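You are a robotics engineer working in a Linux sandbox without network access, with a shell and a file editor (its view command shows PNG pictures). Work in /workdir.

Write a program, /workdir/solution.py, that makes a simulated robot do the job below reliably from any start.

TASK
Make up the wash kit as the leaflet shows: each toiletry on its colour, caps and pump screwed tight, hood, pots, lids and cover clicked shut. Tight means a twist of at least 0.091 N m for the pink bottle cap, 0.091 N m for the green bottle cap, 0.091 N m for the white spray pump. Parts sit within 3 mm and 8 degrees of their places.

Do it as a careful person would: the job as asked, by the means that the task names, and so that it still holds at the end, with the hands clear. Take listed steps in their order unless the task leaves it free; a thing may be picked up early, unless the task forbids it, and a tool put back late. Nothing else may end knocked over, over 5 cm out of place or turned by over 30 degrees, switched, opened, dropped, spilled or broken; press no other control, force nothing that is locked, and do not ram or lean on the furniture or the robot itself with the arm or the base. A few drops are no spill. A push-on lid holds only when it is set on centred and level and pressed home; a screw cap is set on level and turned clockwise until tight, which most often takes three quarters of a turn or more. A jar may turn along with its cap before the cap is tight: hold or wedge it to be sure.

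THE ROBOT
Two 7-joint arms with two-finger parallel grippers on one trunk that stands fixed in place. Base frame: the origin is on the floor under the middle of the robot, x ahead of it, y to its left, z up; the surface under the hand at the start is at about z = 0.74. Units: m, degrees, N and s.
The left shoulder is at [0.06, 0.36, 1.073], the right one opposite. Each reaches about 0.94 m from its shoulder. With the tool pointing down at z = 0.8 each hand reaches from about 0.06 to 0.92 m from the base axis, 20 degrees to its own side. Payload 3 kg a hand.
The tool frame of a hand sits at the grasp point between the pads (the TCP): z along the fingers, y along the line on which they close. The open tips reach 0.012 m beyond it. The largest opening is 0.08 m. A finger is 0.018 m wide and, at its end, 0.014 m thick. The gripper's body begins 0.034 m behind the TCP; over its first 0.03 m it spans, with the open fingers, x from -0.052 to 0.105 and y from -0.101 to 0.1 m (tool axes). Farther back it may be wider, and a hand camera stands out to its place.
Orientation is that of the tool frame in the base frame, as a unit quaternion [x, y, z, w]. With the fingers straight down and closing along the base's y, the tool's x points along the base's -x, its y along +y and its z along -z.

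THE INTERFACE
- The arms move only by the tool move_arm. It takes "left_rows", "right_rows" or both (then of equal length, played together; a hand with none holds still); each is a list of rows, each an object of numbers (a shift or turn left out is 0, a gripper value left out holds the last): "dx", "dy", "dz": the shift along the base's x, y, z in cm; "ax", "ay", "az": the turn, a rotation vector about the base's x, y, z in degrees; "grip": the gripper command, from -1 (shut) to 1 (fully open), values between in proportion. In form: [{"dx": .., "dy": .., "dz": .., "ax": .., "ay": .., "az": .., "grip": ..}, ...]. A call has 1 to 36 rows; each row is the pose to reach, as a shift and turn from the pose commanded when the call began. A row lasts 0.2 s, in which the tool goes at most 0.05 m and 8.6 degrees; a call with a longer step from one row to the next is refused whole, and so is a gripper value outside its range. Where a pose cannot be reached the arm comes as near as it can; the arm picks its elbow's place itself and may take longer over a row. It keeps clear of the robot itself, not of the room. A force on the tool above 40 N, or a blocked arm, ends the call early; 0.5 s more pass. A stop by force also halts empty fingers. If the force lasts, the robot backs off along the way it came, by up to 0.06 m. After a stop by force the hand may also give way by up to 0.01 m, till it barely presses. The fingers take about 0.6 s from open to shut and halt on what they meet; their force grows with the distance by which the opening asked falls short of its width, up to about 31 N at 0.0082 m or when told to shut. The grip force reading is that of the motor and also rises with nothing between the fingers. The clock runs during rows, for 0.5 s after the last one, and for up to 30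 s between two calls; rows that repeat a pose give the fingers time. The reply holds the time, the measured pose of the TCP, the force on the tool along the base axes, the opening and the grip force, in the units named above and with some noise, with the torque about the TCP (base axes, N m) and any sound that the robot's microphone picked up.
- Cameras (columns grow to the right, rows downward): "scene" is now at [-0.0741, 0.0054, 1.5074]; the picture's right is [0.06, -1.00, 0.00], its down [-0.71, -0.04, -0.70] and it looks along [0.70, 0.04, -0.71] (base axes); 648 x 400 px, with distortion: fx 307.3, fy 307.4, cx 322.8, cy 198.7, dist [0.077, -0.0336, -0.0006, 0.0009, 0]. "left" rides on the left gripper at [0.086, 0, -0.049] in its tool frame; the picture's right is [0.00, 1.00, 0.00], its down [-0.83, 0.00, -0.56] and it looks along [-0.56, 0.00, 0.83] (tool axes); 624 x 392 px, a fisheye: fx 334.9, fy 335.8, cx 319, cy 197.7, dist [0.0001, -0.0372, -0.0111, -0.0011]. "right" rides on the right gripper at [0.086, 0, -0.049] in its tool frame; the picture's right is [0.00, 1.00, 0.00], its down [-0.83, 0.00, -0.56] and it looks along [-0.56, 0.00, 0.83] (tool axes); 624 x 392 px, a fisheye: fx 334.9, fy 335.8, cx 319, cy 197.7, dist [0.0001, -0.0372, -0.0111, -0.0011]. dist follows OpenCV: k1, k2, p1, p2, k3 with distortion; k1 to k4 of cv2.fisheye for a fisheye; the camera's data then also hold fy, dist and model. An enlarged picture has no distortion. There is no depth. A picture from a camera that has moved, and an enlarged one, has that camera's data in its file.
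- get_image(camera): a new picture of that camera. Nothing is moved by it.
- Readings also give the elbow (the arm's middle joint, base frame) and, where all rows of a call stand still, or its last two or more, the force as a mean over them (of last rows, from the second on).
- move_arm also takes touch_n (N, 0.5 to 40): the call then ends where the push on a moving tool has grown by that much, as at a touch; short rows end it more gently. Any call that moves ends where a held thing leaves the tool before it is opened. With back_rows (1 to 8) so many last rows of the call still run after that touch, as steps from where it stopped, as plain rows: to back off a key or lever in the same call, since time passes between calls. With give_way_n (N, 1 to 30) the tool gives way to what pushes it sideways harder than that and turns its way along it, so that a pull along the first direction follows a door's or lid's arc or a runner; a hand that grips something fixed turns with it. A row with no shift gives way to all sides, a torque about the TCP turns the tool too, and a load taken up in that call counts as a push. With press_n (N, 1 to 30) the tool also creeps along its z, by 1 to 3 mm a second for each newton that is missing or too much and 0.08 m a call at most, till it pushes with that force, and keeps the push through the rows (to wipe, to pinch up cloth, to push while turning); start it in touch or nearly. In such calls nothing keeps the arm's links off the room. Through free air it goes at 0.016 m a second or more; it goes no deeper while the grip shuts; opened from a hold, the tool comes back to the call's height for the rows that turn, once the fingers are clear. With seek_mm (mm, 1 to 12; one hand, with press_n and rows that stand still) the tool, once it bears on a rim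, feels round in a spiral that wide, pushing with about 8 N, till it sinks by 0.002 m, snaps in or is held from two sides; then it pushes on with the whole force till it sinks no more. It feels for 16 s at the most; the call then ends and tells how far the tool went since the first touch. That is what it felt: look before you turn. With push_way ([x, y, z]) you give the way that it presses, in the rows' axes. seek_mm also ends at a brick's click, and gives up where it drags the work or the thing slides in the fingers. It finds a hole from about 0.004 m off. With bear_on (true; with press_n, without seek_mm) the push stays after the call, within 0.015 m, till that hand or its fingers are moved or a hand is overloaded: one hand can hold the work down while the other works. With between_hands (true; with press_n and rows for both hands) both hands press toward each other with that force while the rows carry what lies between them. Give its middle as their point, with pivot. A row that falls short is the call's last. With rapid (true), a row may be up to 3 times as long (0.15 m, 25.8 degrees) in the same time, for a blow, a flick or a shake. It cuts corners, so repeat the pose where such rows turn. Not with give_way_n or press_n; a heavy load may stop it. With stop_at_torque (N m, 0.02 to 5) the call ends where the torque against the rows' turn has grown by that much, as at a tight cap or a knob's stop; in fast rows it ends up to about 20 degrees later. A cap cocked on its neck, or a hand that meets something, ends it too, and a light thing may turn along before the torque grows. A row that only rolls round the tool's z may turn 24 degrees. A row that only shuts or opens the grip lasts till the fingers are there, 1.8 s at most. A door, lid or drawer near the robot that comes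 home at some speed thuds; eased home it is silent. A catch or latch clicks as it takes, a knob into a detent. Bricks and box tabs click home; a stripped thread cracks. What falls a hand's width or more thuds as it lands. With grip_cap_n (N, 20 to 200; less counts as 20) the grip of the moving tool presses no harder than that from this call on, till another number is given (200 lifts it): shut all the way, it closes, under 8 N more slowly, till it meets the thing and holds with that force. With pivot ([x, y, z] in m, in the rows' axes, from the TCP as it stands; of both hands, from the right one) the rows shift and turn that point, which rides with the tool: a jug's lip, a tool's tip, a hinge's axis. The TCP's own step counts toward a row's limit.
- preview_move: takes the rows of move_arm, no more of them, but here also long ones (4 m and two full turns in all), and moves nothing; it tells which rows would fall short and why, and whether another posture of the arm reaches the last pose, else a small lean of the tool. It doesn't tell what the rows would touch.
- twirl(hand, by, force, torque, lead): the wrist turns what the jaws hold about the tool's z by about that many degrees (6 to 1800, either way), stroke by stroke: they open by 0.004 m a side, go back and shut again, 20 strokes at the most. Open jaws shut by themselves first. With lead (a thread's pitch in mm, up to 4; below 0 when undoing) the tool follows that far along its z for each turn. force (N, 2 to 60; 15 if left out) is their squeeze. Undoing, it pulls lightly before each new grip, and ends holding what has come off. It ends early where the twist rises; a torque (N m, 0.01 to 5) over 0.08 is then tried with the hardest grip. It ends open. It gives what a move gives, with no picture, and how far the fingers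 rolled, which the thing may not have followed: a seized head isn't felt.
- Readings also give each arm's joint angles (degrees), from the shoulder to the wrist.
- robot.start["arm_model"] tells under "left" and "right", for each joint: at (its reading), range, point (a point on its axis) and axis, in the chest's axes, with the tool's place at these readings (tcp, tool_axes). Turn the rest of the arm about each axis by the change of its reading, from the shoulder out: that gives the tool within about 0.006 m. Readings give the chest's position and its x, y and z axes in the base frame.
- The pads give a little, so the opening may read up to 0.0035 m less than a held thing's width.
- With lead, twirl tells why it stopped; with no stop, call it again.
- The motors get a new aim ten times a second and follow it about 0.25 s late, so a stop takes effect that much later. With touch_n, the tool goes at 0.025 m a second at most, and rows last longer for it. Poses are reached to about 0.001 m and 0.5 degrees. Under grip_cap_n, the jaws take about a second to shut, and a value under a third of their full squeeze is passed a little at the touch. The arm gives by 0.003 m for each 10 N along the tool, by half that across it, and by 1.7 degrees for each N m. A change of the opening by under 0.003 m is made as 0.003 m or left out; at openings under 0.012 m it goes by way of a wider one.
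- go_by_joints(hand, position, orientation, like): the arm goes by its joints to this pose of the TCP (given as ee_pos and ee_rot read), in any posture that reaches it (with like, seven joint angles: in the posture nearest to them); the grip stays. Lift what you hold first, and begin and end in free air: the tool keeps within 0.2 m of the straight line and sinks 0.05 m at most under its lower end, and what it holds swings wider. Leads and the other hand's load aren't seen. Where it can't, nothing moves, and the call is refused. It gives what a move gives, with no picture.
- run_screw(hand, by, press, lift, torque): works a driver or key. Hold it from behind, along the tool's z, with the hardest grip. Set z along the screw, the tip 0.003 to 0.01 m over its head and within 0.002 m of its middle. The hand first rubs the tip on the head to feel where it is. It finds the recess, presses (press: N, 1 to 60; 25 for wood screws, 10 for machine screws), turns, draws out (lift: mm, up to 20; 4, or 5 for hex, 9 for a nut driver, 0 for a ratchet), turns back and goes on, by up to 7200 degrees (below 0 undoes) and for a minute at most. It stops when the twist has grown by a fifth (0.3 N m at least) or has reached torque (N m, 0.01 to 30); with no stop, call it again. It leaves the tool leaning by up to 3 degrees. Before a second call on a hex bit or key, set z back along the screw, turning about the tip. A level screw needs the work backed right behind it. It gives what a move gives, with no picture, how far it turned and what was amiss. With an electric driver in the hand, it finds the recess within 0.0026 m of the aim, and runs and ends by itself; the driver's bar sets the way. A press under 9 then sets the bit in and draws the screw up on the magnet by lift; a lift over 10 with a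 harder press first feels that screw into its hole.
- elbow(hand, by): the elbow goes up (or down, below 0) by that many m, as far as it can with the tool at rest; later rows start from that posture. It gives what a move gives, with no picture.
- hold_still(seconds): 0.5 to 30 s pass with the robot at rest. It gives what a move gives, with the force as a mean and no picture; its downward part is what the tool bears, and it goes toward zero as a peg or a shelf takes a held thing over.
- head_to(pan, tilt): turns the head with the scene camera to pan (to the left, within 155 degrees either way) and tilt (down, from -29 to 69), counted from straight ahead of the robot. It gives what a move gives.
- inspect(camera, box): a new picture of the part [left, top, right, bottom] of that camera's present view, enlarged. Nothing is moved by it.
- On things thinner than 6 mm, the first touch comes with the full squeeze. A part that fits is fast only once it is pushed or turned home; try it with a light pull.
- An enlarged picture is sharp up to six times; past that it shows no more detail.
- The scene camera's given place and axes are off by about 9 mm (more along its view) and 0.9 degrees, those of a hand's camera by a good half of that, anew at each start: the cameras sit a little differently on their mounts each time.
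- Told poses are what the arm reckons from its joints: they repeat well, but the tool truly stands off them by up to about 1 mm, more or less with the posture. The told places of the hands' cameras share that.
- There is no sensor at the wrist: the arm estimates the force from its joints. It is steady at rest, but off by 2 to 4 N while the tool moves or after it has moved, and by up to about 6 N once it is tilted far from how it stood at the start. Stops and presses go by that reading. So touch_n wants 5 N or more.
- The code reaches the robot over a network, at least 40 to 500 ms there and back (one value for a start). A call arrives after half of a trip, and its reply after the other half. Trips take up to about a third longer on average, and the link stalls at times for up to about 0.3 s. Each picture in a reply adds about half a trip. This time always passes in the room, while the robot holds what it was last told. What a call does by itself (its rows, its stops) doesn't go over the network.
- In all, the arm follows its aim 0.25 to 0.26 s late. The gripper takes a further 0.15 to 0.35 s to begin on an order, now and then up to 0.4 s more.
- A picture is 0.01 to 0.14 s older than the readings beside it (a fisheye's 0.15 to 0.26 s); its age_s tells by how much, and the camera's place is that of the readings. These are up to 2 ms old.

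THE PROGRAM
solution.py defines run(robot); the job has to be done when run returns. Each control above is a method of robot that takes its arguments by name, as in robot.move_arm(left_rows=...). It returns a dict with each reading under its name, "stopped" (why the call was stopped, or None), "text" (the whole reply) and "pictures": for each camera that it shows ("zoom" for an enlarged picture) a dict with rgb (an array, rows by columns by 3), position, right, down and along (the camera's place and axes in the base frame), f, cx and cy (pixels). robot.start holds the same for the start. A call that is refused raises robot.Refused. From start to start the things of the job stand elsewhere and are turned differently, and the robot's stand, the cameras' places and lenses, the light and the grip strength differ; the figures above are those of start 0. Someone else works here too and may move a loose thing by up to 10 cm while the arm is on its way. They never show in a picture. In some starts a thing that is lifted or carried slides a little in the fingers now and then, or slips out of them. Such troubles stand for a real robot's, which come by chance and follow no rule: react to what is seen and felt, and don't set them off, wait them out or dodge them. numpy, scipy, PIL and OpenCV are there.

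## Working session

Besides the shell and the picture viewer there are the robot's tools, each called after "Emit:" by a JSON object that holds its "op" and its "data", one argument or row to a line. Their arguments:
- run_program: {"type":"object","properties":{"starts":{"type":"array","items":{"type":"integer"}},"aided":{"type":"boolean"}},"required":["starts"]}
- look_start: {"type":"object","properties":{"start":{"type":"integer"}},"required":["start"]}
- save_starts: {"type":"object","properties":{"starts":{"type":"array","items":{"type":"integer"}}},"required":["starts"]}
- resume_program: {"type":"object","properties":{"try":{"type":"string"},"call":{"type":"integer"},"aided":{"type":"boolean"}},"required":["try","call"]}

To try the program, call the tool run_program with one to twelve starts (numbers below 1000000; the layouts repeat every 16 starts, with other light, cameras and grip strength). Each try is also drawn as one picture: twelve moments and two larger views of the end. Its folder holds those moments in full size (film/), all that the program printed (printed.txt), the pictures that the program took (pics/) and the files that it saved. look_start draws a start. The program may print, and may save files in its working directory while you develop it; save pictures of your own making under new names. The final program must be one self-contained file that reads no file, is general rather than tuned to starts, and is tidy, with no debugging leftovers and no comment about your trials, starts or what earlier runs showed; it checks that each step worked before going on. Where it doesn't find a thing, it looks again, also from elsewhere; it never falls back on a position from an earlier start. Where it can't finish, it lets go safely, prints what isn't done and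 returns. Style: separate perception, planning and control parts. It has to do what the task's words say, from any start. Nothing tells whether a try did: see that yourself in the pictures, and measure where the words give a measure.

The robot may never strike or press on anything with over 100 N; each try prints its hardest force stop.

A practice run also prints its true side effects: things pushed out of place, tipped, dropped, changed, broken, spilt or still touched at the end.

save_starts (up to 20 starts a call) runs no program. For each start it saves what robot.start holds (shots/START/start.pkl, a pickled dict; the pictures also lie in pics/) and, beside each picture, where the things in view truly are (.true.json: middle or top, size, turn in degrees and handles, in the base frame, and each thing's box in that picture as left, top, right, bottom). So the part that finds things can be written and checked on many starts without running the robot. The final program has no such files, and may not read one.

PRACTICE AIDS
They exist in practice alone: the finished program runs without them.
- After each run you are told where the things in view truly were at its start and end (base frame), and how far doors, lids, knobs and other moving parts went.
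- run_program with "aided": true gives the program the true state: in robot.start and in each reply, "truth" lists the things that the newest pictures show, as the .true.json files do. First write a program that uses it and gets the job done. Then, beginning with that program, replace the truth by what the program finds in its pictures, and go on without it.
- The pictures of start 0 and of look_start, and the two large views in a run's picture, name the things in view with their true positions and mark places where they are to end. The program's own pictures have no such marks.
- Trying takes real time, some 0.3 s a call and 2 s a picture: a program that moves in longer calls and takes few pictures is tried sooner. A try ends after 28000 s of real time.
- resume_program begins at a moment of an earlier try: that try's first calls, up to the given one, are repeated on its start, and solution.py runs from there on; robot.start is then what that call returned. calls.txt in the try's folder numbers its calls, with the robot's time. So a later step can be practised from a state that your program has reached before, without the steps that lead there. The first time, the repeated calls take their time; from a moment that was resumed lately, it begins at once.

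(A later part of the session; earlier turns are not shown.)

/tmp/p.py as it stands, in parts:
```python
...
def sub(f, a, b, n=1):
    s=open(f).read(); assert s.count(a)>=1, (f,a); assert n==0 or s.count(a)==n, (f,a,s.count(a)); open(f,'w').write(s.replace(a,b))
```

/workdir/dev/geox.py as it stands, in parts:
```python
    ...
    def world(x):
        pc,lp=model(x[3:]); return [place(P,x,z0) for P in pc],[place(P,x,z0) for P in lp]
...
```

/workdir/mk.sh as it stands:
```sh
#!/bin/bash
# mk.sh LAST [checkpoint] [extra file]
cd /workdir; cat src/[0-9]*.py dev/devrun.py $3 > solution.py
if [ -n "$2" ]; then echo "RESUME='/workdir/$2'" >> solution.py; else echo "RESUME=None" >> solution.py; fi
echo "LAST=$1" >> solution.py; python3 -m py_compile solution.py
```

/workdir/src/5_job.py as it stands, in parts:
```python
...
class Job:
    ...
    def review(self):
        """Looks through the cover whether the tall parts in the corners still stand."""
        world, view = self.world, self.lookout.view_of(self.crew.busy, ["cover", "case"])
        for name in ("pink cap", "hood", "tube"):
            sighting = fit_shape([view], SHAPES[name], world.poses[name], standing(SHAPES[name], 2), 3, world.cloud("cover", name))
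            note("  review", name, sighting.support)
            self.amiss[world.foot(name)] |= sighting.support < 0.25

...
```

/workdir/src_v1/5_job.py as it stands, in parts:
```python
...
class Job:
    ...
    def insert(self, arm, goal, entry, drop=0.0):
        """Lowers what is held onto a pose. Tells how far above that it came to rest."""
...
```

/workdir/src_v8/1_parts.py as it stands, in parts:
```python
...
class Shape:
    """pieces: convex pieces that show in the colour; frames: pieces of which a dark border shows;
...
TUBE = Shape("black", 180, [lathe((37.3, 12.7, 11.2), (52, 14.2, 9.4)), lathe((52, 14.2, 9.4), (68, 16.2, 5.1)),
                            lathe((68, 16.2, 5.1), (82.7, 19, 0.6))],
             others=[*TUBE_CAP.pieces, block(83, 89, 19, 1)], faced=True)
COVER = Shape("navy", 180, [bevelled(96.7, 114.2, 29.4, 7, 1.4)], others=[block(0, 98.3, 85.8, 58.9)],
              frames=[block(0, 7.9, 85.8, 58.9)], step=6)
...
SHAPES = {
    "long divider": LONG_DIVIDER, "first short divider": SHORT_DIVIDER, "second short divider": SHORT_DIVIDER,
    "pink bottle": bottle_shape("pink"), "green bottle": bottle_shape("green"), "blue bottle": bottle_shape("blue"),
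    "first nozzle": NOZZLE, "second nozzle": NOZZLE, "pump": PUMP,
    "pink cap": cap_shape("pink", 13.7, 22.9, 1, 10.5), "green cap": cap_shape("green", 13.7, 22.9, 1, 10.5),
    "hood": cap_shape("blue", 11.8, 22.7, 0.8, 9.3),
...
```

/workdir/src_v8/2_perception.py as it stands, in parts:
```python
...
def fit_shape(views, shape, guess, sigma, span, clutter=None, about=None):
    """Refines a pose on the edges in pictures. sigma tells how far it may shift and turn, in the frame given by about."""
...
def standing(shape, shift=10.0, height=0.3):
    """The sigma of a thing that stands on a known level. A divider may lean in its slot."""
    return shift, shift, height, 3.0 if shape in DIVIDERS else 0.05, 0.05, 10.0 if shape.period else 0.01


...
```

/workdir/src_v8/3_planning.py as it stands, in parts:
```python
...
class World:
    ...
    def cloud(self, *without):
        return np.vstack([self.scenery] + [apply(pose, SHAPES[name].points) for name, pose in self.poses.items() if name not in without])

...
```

View /workdir/runs/059_start139/pics/981_zoom.png

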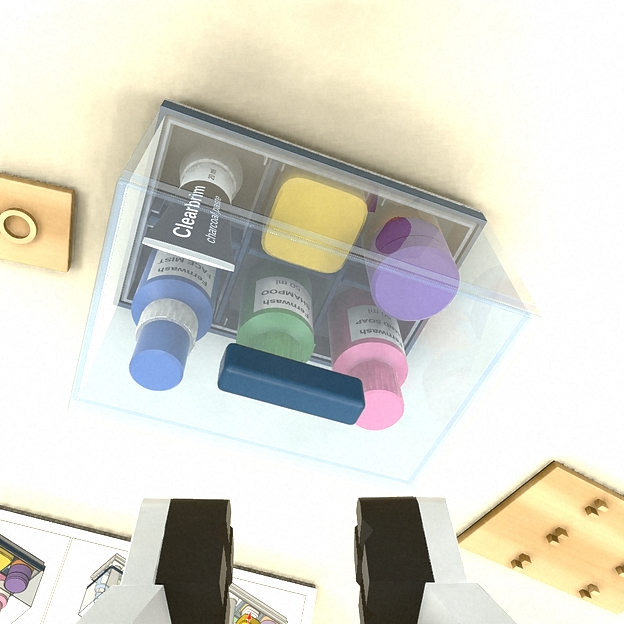

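```bash
cd /workdir; cat src/2_perception.py
```

```text
# ======================================================================================
# Perception
# ======================================================================================

TABLE_TINT = np.array([1.05, 1.0, 0.86], np.float32)
HUES = {  # hue, its tolerance, least and greatest saturation
    "pink": (340, 20, 0.22, 1.1), "soap": (0, 26, 0.10, 0.36), "green": (120, 35, 0.22, 1.1),
    "blue": (210, 22, 0.26, 1.1), "navy": (212, 26, 0.16, 1.1), "purple": (275, 30, 0.16, 1.1),
    "orange": (26, 7.5, 0.58, 1.1), "yellow": (47, 8, 0.48, 1.1), "wood": (35, 6, 0.3, 0.58),
}


def likeness(rgb, colour):
    """0 to 1: how well pixels (balanced, table brightness near 1) show a colour."""
    hsv = cv2.cvtColor(np.ascontiguousarray(rgb, np.float32), cv2.COLOR_RGB2HSV)
    hue, saturation, value = hsv[..., 0], hsv[..., 1], hsv[..., 2]
    if colour == "black":
        return ramp(value, 0.42, 0.30) * ramp(saturation * value, 0.13, 0.08)
    if colour == "print":
        return ramp(value, 0.62, 0.52) * ramp(saturation * value, 0.08, 0.05)
    if colour == "white":
        return ramp(saturation, 0.155, 0.115) * ramp(value, 0.5, 0.65)
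    if colour == "pale":
        return ramp(saturation, 0.3, 0.1) * ramp(value, 0.35, 0.55)
    if colour == "paper":
        return ramp(saturation, 0.155, 0.125) * ramp(value, 0.8, 0.9)
    middle, tolerance, least, most = HUES[colour]
    like = (ramp(abs(wrap(hue - middle)), 1.2 * tolerance, 0.8 * tolerance) * ramp(value, 0.04, 0.1)
            * ramp(saturation, 0.85 * least, 1.15 * least) * ramp(saturation, most + 0.05, most - 0.05))
    return np.maximum(like, ramp(value, 0.32, 0.24) * ramp(saturation * value, 0.1, 0.06)) if colour == "navy" else like


def told_pose(picture):
    axes = np.array([picture["right"], picture["down"], picture["along"]]).T
    return make_pose(1000 * np.array(picture["position"]), Rotation.from_matrix(axes).as_matrix())


class Camera:
    """A hand's camera, with what has been learnt of its mount, lens and colour cast."""

    def __init__(self, picture, tool):
        self.lens = picture
        self.told_mount = inverse(tool) @ told_pose(picture)
        self.mount_error, self.focus, self.gain = np.eye(4), 1.0, None

    @property
    def mount(self):
        return self.told_mount @ self.mount_error

    def balance(self, views):
        """Learns the colour cast from the commonest tint in some views, which is the table's."""
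        pixels = np.vstack([cv2.GaussianBlur(view.picture["rgb"].astype(np.float32), (0, 0), 3)[::4, ::4].reshape(-1, 3) for view in views])
        pixels = pixels[(pixels.max(axis=1) < 248) & (pixels[:, 1] > 0.8 * np.median(pixels[:, 1]))]
        counts, reds, blues = np.histogram2d(*(pixels[:, ::2] / pixels[:, 1:2]).T, bins=200, range=((0.6, 1.6), (0.4, 1.4)))
        red, blue = np.unravel_index(cv2.GaussianBlur(counts, (0, 0), 2.5).argmax(), counts.shape)
        self.gain = TABLE_TINT / np.float32([reds[red:red + 2].mean(), 1, blues[blue:blue + 2].mean()])

    def box_round(self, tool, points):
        """The part of the fisheye picture that holds the points."""
        local = apply(inverse(tool @ self.mount), points)
        aside = np.hypot(local[:, 0], local[:, 1]) + 1e-9
        angle = np.minimum(np.arctan2(aside, local[:, 2]), 1.0)
        bent = angle * np.polyval(list(self.lens["dist"])[::-1] + [1], angle ** 2)
        pixels = local[:, :2] * (self.lens["f"] * bent / aside)[:, None] + (self.lens["cx"], self.lens["cy"])
        size = np.array(self.lens["rgb"].shape[1::-1])
        low = np.clip(pixels.min(axis=0), 0, size - 60)
        high = np.clip(np.maximum(pixels.max(axis=0), low + 60), 0, size)
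        return [int(v) for v in (*low, *high)]


class View:
    """An enlarged picture, which has no distortion."""

    def __init__(self, picture, camera):
        self.picture, self.camera, self.told = picture, camera, told_pose(picture)
        self.size, self.centre = np.array(picture["rgb"].shape[1::-1]), np.array([picture["cx"], picture["cy"]])

    @cached_property
    def image(self):
        image = cv2.GaussianBlur(self.picture["rgb"].astype(np.float32), (0, 0), 0.8) * self.camera.gain
        return image / np.percentile(image[::4, ::4, 1], 80)

    @property
    def pose(self):
        return self.told @ self.camera.mount_error

    @property
    def focal(self):
        return self.picture["f"] * self.camera.focus

    def project(self, points):
        local = apply(inverse(self.pose), points)
        return self.centre + self.focal * local[..., :2] / np.maximum(local[..., 2:], 5)

    def depth(self, points):
        return apply(inverse(self.pose), points)[..., 2]

    def scale(self, point):
        """Pixels for each mm at a point."""
        return self.focal / max(self.depth(point), 5)

    def on_level(self, pixel, z):
        eye = self.pose
        ray = eye[:3, :3] @ np.r_[(np.asarray(pixel) - self.centre) / self.focal, 1]
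        return eye[:3, 3] + ray * (z - eye[2, 3]) / min(ray[2], -0.05)

    def holds(self, pixels, margin=0):
        return ((pixels >= margin) & (pixels < self.size - margin)).all(axis=-1)

    def sample(self, pixels):
        pixels = pixels.astype(np.float32)
        return cv2.remap(self.image, pixels[..., 0], pixels[..., 1], cv2.INTER_LINEAR, borderMode=cv2.BORDER_REPLICATE)

    def hidden(self, points, clutter):
        """Which of the points lie behind a cloud of other points."""
        if clutter is None or not len(points):
            return np.zeros(len(points), bool)
        cell = 2.5 * self.scale(points.mean(axis=0))
        nearest = np.full((self.size / cell).astype(int) + 1, 1e4, np.float32)
        pixels, depth = self.project(clutter), self.depth(clutter)
        seen = self.holds(pixels) & (depth > 20)
        np.minimum.at(nearest, tuple((pixels[seen] / cell).astype(int).T), depth[seen])
        nearest = cv2.morphologyEx(nearest, cv2.MORPH_OPEN, np.ones((3, 3)))
        index = (np.clip(self.project(points), 0, self.size - 1) / cell).astype(int)
        return nearest[tuple(index.T)] < self.depth(points) - 4


@dataclass
class Edges:
    """Points on a shape's outline (in its own frame), and where a picture shows them."""
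    points: np.ndarray
    normals: np.ndarray
    pixels: np.ndarray
    strength: np.ndarray
    hollow: np.ndarray

    def misfit(self, view, pose):
        """How far, in mm, each point lies outside its edge in the picture."""
        places = apply(pose, self.points)
        return ((view.project(places) - self.pixels) * self.normals).sum(axis=1) * view.depth(places) / view.focal


@dataclass
class Sighting:
    """support: the share of the expected edges that show; detail: the share that are the rims of hollows and show."""
    pose: np.ndarray
    support: float
    edges: Edges = None
    detail: float = 0.0

    @property
    def merit(self):
        return self.support + 0.5 * self.detail


def outline(view, shape, pose, clutter=None):
    """The points of a shape at which a picture should show edges, their outward normals, and what lies inside."""
    loops = []
    for k, piece in enumerate(shape.pieces + shape.frames):
        corners = piece.reshape(-1, 3)
        hull = cv2.convexHull(view.project(apply(pose, corners)).astype(np.float32), returnPoints=False)
        loops.append((corners[hull[:, 0]], shape.colour if k < len(shape.pieces) else "hollow"))
    hulls = [view.project(apply(pose, loop)).astype(np.float32) for loop, _ in loops[:len(shape.pieces)]]
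    points, normals, kinds = [], [], []
    for k, (loop, kind) in enumerate(loops + shape.rims):
        length = np.linalg.norm(loop - np.roll(loop, 1, axis=0), axis=1).sum()
        local = resample(loop, np.clip(shape.radius / 18, length / 100, length / 16))
        pixels = view.project(apply(pose, local))
        way, area = np.roll(pixels, -1, axis=0) - np.roll(pixels, 1, axis=0), cv2.contourArea(pixels.astype(np.float32), True)
        way *= np.sign(area) / (np.linalg.norm(way, axis=1)[:, None] + 1e-9)
        keep = view.holds(pixels, 4) & (k < len(loops) or area < -0.03 * cv2.arcLength(pixels.astype(np.float32), True) ** 2)
        for m, hull in enumerate(hulls if k < len(loops) else []):
            if m != k:
                keep &= [cv2.pointPolygonTest(hull, tuple(pixel), True) < -1 for pixel in pixels]
        points.append(local[keep])
        normals.append(way[keep, ::-1] * (1, -1))
        kinds += [kind] * keep.sum()
    points, normals, kinds = np.vstack(points), np.vstack(normals), np.array(kinds)
    seen = ~view.hidden(apply(pose, points), clutter)
    if shape is TUBE:
        seen &= ~view.hidden(apply(pose, points), apply(pose, TUBE_CAP.points))
    return points[seen], normals[seen], kinds[seen]


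def edge_scores(view, pixels, normals, kinds, steps):
    """For steps along each normal: how much the picture there looks like the edge that is expected."""
    strips = view.sample(pixels[:, None] + steps[None, :, None] * normals[:, None])
    slope = gaussian_filter1d(strips, 2, axis=1, order=1) / (uniform_filter1d(strips.max(axis=2), 9, axis=1) + 0.15)[..., None]
    scores = np.linalg.norm(slope, axis=2)
    for kind in set(kinds):
        rows = kinds == kind
        if kind == "hollow":
            scores[rows] *= slope[rows].sum(axis=2) > 0
        else:
            like = uniform_filter1d(likeness(strips[rows], "pale" if kind == "white" else kind), 5, axis=1)
            scores[rows] *= np.roll(like, 6, axis=1) * (1 - 0.7 * np.roll(like, -6, axis=1))
    scores[:, :6] = scores[:, -6:] = 0
    return np.sqrt(scores / (scores + 0.04))


def match_edges(view, shape, pose, span, clutter=None, vote=False):
    """Finds the shape's edges within span mm; with vote, round the common shift that suits most of them."""
    points, normals, kinds = outline(view, shape, pose, clutter)
    if len(points) < 12:
        return None
    pixels = view.project(apply(pose, points))
    reach = max(span * view.scale(apply(pose, shape.middle)), 2.0)
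    steps = np.arange(-np.ceil(1.5 * reach) - 4, np.ceil(1.5 * reach) + 4.1, 0.5)
    scores = edge_scores(view, pixels, normals, kinds, steps)
    rows, expected = np.arange(len(points)), np.zeros(len(points))
    if vote:
        grid = np.linspace(-reach, reach, 21)
        shifts = np.array(list(itertools.product(grid, grid)))
        broad = maximum_filter1d(scores, int(reach / 3) | 1, axis=1)
        columns = np.rint(2 * (shifts @ normals.T - steps[0])).astype(int)
        votes = (broad[rows, columns] ** 2).sum(axis=1) * (1 - 0.05 * (shifts ** 2).sum(axis=1) / reach ** 2)
        expected, reach = normals @ shifts[votes.argmax()], max(reach / 3, 2.0)
    best = (scores * np.exp(-0.5 * ((steps - expected[:, None]) / reach) ** 4)).argmax(axis=1)
    return Edges(points, normals, pixels + steps[best, None] * normals, ramp(scores[rows, best], 0.15, 0.45), kinds == "hollow")


def fit_shape(views, shape, guess, sigma, span, clutter=None, about=None):
    """Refines a pose on the edges in pictures. sigma tells how far it may shift and turn, in the frame given by about."""
    middle = apply(guess, shape.middle)
    about = guess @ upright(*shape.middle) if about is None else about
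    sigma = np.array(sigma, float)
    change = np.zeros(6)

    def moved(vector):
        return about @ twist(vector) @ inverse(about) @ guess

    def misfit_at(vector):
        return np.concatenate([edges.misfit(view, moved(vector)) for view, edges in matches])

    fine = max(0.25, *(1.0 / view.scale(middle) for view in views))
    for k, width in enumerate((span, max(span / 3, 3 * fine), 3 * fine, 2 * fine)):
        matches = [(view, edges) for view in views if (edges := match_edges(view, shape, moved(change), width, clutter, vote=k == 0))]
        if not matches:
            return Sighting(guess, 0.0)
        strength = np.concatenate([edges.strength for _, edges in matches])
        for softness in (1.0, 0.5, 0.3, 0.3):
            misfit = misfit_at(change)
            slopes = np.stack([(misfit_at(change + 0.01 * e) - misfit) / 0.01 for e in np.eye(6)], axis=1)
            weights = strength / (1 + (misfit / (softness * width)) ** 2) ** 2 * 12 * len(matches) / len(misfit) / (0.4 * fine) ** 2
            normal = slopes.T @ (slopes * weights[:, None]) + np.diag(sigma ** -2)
            change -= np.linalg.solve(normal, slopes.T @ (weights * misfit) + change / sigma ** 2)
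    shown = strength * (abs(misfit_at(change)) < 1.6 * fine)
    hollow = np.concatenate([edges.hollow for _, edges in matches])
    return Sighting(moved(change), float(shown.mean()), matches[0][1], float(np.mean(shown * hollow)))


def standing(shape, shift=10.0, height=0.3):
    """The sigma of a thing that stands on a known level. A divider may lean in its slot."""
    return shift, shift, height, 3.0 if shape in DIVIDERS else 0.05, 0.05, 10.0 if shape.period else 0.01


def silhouette(view, shape, pose, shrink):
    """A template that rewards the shape's colour inside its outline and punishes it round about."""
    hulls = [cv2.convexHull(view.project(apply(pose, piece.reshape(-1, 3))).astype(np.float32))[:, 0] * shrink
             for piece in shape.pieces]
    corner = np.floor(np.vstack(hulls).min(axis=0)) - 5
    inside = np.zeros((np.vstack(hulls).max(axis=0) - corner + 6).astype(int)[::-1], np.uint8)
    for hull in hulls:
        cv2.fillConvexPoly(inside, np.rint(16 * (hull - corner)).astype(np.int32), 1, shift=4)
    border = cv2.dilate(inside, np.ones((9, 9))) - cv2.dilate(inside, np.ones((3, 3)))
    return (inside / inside.sum() - border / border.sum()).astype(np.float32), corner


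def colour_share(views, shape, pose, clutter):
    """How much of a shape, as far as the views have it in sight, shows its colour."""
    points, likes = apply(pose, surface(shape.pieces, shape.radius / 8)), []
    for view in views:
        pixels = view.project(points)
        seen = view.holds(pixels) & ~view.hidden(points, clutter)
        likes += [*likeness(view.sample(pixels[None]), shape.colour)[0, seen]]
    return (sum(likes) + 3) / (len(likes) + 3)


def is_plausible(views, shape, pose, clutter):
    """Much that is dark looks like the tube, so its white cap has to show too."""
    def screens():
        return np.vstack([apply(pose, surface(TUBE.pieces, 2))] + ([] if clutter is None else [clutter]))

    return shape is not TUBE or colour_share(views, TUBE_CAP, pose, screens()) > 0.3


def rough_places(view, shape, level, yaws, rest=np.eye(4)):
    """Poses, best first, at which a shape that stands, or lies as rest tells, covers a patch of its colour."""
    mask = likeness(view.image, shape.colour)
    if shape is TUBE:
        mask = np.maximum(mask, likeness(view.image, "print"))
    _, _, stats, centres = cv2.connectedComponentsWithStats((mask > 0.5).astype(np.uint8))
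    found = []
    for (left, top, width, height, area), centre in zip(stats[1:], centres[1:]):
        middle = view.on_level(centre, level + apply(rest, shape.middle)[2])
        extent = shape.radius * view.scale(middle)
        if area < max(12, 0.03 * extent ** 2) or view.depth(middle) > 900 or middle[0] < 470:
            continue
        shrink = min(1.0, max(24 / extent, 1.0 / view.scale(middle)))
        small = cv2.resize(mask, None, fx=shrink, fy=shrink, interpolation=cv2.INTER_AREA)
        options = []
        for yaw in yaws:
            pose = upright(*middle[:2], level, yaw) @ rest
            for _ in range(2):
                template, corner = silhouette(view, shape, pose, shrink)
                rim = np.array(template.shape[::-1])
                if rim.max() > 700:
                    break
                padded = cv2.copyMakeBorder(small, rim[1], rim[1], rim[0], rim[0], cv2.BORDER_CONSTANT)
                low = (np.array([left, top]) * shrink).astype(int)
                high = (np.array([left + width, top + height]) * shrink).astype(int) + 2 * rim
                response = cv2.matchTemplate(padded[low[1]:high[1], low[0]:high[0]], template, cv2.TM_CCORR)
                _, score, _, at = cv2.minMaxLoc(response)
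                anchor = apply(pose, shape.middle)
                place = view.on_level(view.project(anchor) + (low + at - rim - corner) / shrink, anchor[2])
                pose = upright(*(place - anchor)[:2]) @ pose
                if np.linalg.norm(place - anchor) < 0.3 * shape.radius:
                    options.append((score, pose))
                    break
        found += sorted(options, key=lambda option: -option[0])[:1]
    places = []
    for score, pose in sorted(found, key=lambda option: -option[0]):
        if score > 0.3 and all(distance(pose, place) > 0.3 * shape.radius for place in places):
            places.append(pose)
    return places


def detect(view, shape, level, clutter=None, most=5):
    """Sightings of a standing shape anywhere in a picture, best first."""
    yaws = np.arange(0, shape.period, 270 / shape.radius) - 90 - shape.period / 2 if shape.period else [-90]
    sightings = []
    for pose in rough_places(view, shape, level, yaws)[:most]:
        if view.holds(view.project(apply(pose, shape.corners))).mean() > 0.7:
            sightings.append(fit_shape([view], shape, pose, standing(shape), 4, clutter))
    return sorted((s for s in sightings if is_plausible([view], shape, s.pose, clutter)), key=lambda sighting: -sighting.support)


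def candidates(views, shape, level):
    """Distinct poses on the table, best first, at which any of the views shows a standing shape."""
    places = []
    for sighting in sorted((s for view in views for s in detect(view, shape, level)), key=lambda s: -s.support):
        if sighting.support > 0.5 and 480 < sighting.pose[0, 3] < 1020 and all(distance(sighting.pose, p) > 5 for p in places):
            places.append(righted(sighting.pose))
    return places


def board_candidates(views, slots, level, yaws=()):
    """Poses of a board at which one of the parts in its slots is where a view shows such a part."""
    seen = {SHAPES[name]: level + slot[2, 3] for name, slot in slots.items()}
    seen = {shape: candidates(views, shape, height)[:5] for shape, height in seen.items()}
    pairs = [(slot, pose, SHAPES[name].period) for name, slot in slots.items() for pose in seen[SHAPES[name]]]
    boards = []
    for slot, pose, period in pairs:
        turns = [yaw_of(pose), yaw_of(pose) + period] if period else [
            bearing_of(other - pose) - bearing_of(other_slot - slot) for other_slot, other, _ in pairs
            if other_slot is not slot and abs(offset(other, pose) - offset(other_slot, slot)) < 5] + list(yaws)
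        for board in (upright(*pose[:3, 3], yaw) @ inverse(slot) for yaw in turns):
            if all(distance(board, known) > 5 or abs(wrap(yaw_of(board) - yaw_of(known))) > 5 for known in boards):
                boards.append(board)
    return boards


def detect_case(view, level, slack=0.3, filled=()):
    """The case, found by the pattern of its coloured dots, or of the parts in the cells that are filled."""
    dots = {}
    for colour in CELLS:
        _, _, stats, centres = cv2.connectedComponentsWithStats((likeness(view.image, colour) > 0.5).astype(np.uint8))
        places = [view.on_level(centre, level + FLOOR) for centre in centres[1:]]
        dots[colour] = [place[:2] for place, area in zip(places, stats[1:, 4]) if 200 < area / view.scale(place) ** 2 < 1200]
        if colour in filled:
            dots[colour] = [sighting.pose[:2, 3] for sighting in detect(view, SHAPES[IN_CELLS[colour]], level + FLOOR, most=2)]
    best, best_score = None, 2.7 if filled else 3.0
    for first, second in itertools.combinations(CELLS, 2):
        for a, b in itertools.product(dots[first], dots[second]):
            u, v = b - a, np.subtract(CELLS[second], CELLS[first])
            yaw = np.degrees(np.arctan2(u[1], u[0]) - np.arctan2(v[1], v[0]))
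            pose = upright(*(a + b) / 2, level, yaw) @ upright(*-np.add(CELLS[first], CELLS[second]) / 2)
            score = sum(max([ramp(np.linalg.norm(apply(pose, (*cell, 0))[:2] - dot), 15, 3) for dot in dots[colour]] + [0])
                        for colour, cell in CELLS.items())
            if score > best_score:
                best, best_score = pose, score
    if best is None:
        return None
    walls = apply(best, CASE.points)
    sigma = (10, 10, slack, 0.1 * slack, 0.1 * slack, 5)
    rough = fit_shape([view], CASE, best, sigma, 8, walls)
    return fit_shape([view], CASE, rough.pose, sigma, 2, apply(rough.pose, CASE.points))


def calibrate(camera, sightings, level, slack):
    """Adjusts a camera's mount and focus so that its views of the case agree. Returns the case's pose."""
    first = sightings[0][1].pose

    def adopt(values):
        camera.mount_error, camera.focus = twist(values[:6]), 1 + values[6] / 100
        return upright(values[7], values[8], level + slack * values[9], values[10])

    def misfits(values):
        case = adopt(values)
        return np.concatenate([s.edges.misfit(view, case) * s.edges.strength for view, s in sightings] + [values[[6, 9]]])

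    values = np.r_[np.zeros(7), first[:2, 3], 0, yaw_of(first)]
    for softness in (3.0, 0.5, 0.2):
        values = least_squares(misfits, values, loss="soft_l1", f_scale=softness).x
    return adopt(values)


def showing(views, shape, pose, clutter, share=0.75):
    """The views that have most of a shape in plain sight."""
    corners = apply(pose, shape.corners)
    return [view for view in views if (view.holds(view.project(corners)) & ~view.hidden(corners, clutter)).mean() > share]


def confirm(views, shape, pose, clutter):
    """A pose as all the views that show it agree on it, and how well they bear it out."""
    sightings = [fit_shape([view], shape, pose, standing(shape, 2), 3, clutter) for view in showing(views, shape, pose, clutter)]
    if not sightings:
        return Sighting(pose, 0.0)
    best, count = max(sightings, key=lambda sighting: sighting.support), len(sightings)
    return Sighting(best.pose, (sum(s.support for s in sightings) + 0.3) / (count + 0.5), detail=sum(s.detail for s in sightings) / count)


def by_notches(views, shape, pose):
    """A divider's pose, turned over if its notches show on the other edge."""
    def contrast(way):
        patch = np.array(list(itertools.product((-1.5, 0, 1.5), (-1, 1), (-3, 0, 3))))
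        notches = apply(way, np.array(NOTCHES[shape])[:, None] + patch)
        plate = apply(way, np.array(NOTCHES[shape])[:, None] + patch + (9, 0, 0))
        return sum(abs(view.sample(view.project(notches)) - view.sample(view.project(plate))).mean() for view in views)

    return max(pose, pose @ make_pose(2 * shape.middle, turn("x", 180)), key=contrast)


def detect_fallen(views, shape, level, clutter, guesses, case, is_free):
    """Sightings, each in two views or more, of a shape that may lie in any way, on the table or on the case."""
    def fit(among, pose, span):
        own_axis = 8.0 if shape.period else 0.01
        return fit_shape(among, whole, pose, (12, 12, 12, 10, 10, own_axis), span, clutter)

    def agreed(poses):
        for pose in poses:
            among = showing(views, whole, pose, clutter, 0.55)
            if len(among) > 1:
                sighting = fit(among, fit(among, pose, 8).pose, 2)
                if shape in DIVIDERS and tilt_of(sighting.pose) > 25:
                    sighting.pose = by_notches(among, shape, sighting.pose)
                lowest = apply(sighting.pose, shape.points)[:, 2].min() - level
                if -3 - shape.height / 18 < lowest < 100 and is_free(sighting.pose) and is_plausible(among, shape, sighting.pose, clutter):
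                    yield replace(sighting, support=(len(among) * sighting.support + 0.3) / (len(among) + 0.5))

    whole, seeds, guesses = uncovered(shape), [], list(guesses)
    for view, tilt in itertools.product(views, (0, *FALLS[shape].tilts)):
        yaws = np.arange(0, 360 if tilt % 180 else shape.period or 1, 400 / whole.radius)
        for pose in rough_places(view, whole, level, yaws, resting(whole, turn("x", tilt)))[:5]:
            middle = apply(pose, whole.middle)
            ways = (pose, upright(*middle, 180) @ upright(*-middle) @ pose)[:1 + bool(tilt % 180)]
            seeds += [fit([view], way, 4) for way in ways if is_plausible([view], shape, way, clutter)]
            on_top = view.on_level(view.project(middle), middle[2] + RIM - FLOOR)
            if (abs(apply(inverse(case), on_top)[:2]) < CASE.box[0, 1:4:2]).all():
                guesses += [upright(*(on_top - middle)) @ way for way in ways]
    sightings = list(agreed(guesses + [seed.pose for seed in sorted(seeds, key=lambda seed: -seed.merit)[:14] if seed.support > 0.45]))
    if sightings and shape in DIVIDERS:
        best = max(sightings, key=lambda sighting: sighting.merit).pose
        sightings += agreed(upright(*apply(best, shape.middle), yaw) @ make_pose(rotation=best[:3, :3] @ turn("x", lean))
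                            @ upright(*-shape.middle) for lean in (-50, 0, 50) for yaw in (-7, 0, 7))
    return sightings


def leaflet_points(views, level):
    """Points on the leaflet, which leans back behind the work: a large patch of paper white with a straight foot."""
    feet = {}
    for view in views:
        _, labels, stats, _ = cv2.connectedComponentsWithStats((likeness(view.image, "paper")[::4, ::4] > 0.5).astype(np.uint8))
        for label in np.flatnonzero(stats[1:, 4] > 250) + 1:
            places = np.array([view.on_level(4 * pixel[::-1], level) for pixel in np.argwhere(labels == label)])
            if places[:, 0].min() > 800:
                for x, y, _ in places:
                    feet[round(y / 10)] = min(feet.get(round(y / 10), x), x)
    feet = np.array([(x, 10 * k, level) for k, x in feet.items() if x < 1080]).reshape(-1, 3)
    lines = [abs(feet[:, 0] - x - slope * feet[:, 1]) < 6 for x in range(850, 1080, 2) for slope in np.arange(-0.4, 0.4, 0.02)]
    return (feet[max(lines, key=np.sum), None] + np.linspace(0, 1, 25)[:, None] * LEAFLET_SLOPE).reshape(-1, 3)


def label_yaw(view, pose, clutter):
    """The yaw of a bottle, from the edges of its label; None if neither shows."""
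    angles = np.arange(0, 360, 2.0)
    around = np.c_[np.cos(np.radians(angles)), np.sin(np.radians(angles)), 0 * angles]
    foot = pose[:3, 3]
    points = foot + 20 * around[None] + np.arange(26, 50, 2)[:, None, None] * (0, 0, 1)
    toward = view.pose[:3, 3] - foot
    facing = around[:, :2] @ toward[:2] / np.linalg.norm(toward[:2]) > 0.4
    free = facing & ~view.hidden(points.reshape(-1, 3), clutter).reshape(points.shape[:2]) & view.holds(view.project(points))
    saturation = cv2.cvtColor(view.sample(view.project(points)), cv2.COLOR_RGB2HSV)[..., 1]
    seen = free.sum(axis=0) >= 4
    white = ramp((ramp(saturation, 0.3, 0.2) * free).sum(axis=0) / np.maximum(free.sum(axis=0), 1), 0.15, 0.45)
    if not 4 < white[seen].sum() < seen.sum() - 3:
        return None
    errors = [abs((abs(wrap(angles - centre)) < 52) - white)[seen].sum() for centre in np.arange(360)]
    return wrap(np.argmin(gaussian_filter1d(errors, 1.5, mode="wrap")) + 90.0)
```

```bash
cd /workdir; python3 - <<'E'
import sys; sys.path.insert(0,'dev')
from p import sub
sub('src/5_job.py','''            sighting = fit_shape([view], SHAPES[name], world.poses[name], standing(SHAPES[name], 2), 3, world.cloud("cover", name))
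''','''            shape = VEILED_TUBE if name == "tube" else SHAPES[name]
            sighting = fit_shape([view], shape, world.poses[name], standing(shape, 2), 3, world.cloud("cover", name))
''')
sub('src/1_parts.py','''COVER = Shape(''','''VEILED_TUBE = Shape("print", 180, TUBE.pieces)  # as it shows through the cover
COVER = Shape(''')
E
cat dev/dry2.sh; timeout 560 dev/dry2.sh 0 8 2>&1 | tail -20
```

```text
#!/bin/bash
cd /workdir; export OMP_NUM_THREADS=1 OPENBLAS_NUM_THREADS=1
python3 dev/dry.py $1 $2 2 > /tmp/d0.txt 2>&1 & sleep 3; python3 dev/dry.py $(($1+1)) $2 2 > /tmp/d1.txt 2>&1; wait; cat /tmp/d0.txt /tmp/d1.txt | grep -v "^  \|^$" | cut -c1-220
0 ok 50s moved [] []
2 ok 49s moved [] []
4 ok 53s moved ['orange pot'] []
6 ok 57s moved ['soap lid'] ['B soap lid']
1 ok 49s moved ['blue bottle'] []
3 ok 51s moved ['cover'] ['B cover']
5 ok 56s moved ['pink bottle', 'green cap'] []
7 ok 51s moved ['green bottle'] []
```

```bash
cd /workdir; ./mk.sh 99 ""; cat dev/ev.sh dev/lg.sh
```

```text
#!/bin/bash
# ev.sh RUN : the events of a run, repeats left out
grep "DROP\|RESCUED\|LOST\|TROUBLE\|identified\|passing\|righting\|laying\|lifting\|drawing\|set aside\|stopped\|MOVED\|SLID" runs/$1/log.txt | awk '/DROP|TROUBLE|MOVED|SLID/{on=1} on' | sed 's/ | w.*//; s/ (left hand)//; s/; the commanded.*//' | awk '{k=$0; sub(/^#[0-9]+ /,"",k); if (k ~ /identified/) {k2=$2 $3 $4; if (k2==last) next; last=k2} else last=""; if (seen[k]++<2) print}' | cut -c1-${W:-150}
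#!/bin/bash
# lg.sh RUN FROM TO : log lines between calls
awk -v a=$2 -v b=${3:-99999} '{ if ($1 ~ /^#/) n=substr($1,2)+0; if (n>=a && n<=b) print }' runs/$1/log.txt | grep -v "^  File\|^    [a-z~^ ]*[~^]\+$\|^    [a-z]\|^Traceback\|true move.*tilt [012] " | cut -c1-${W:-170}
```

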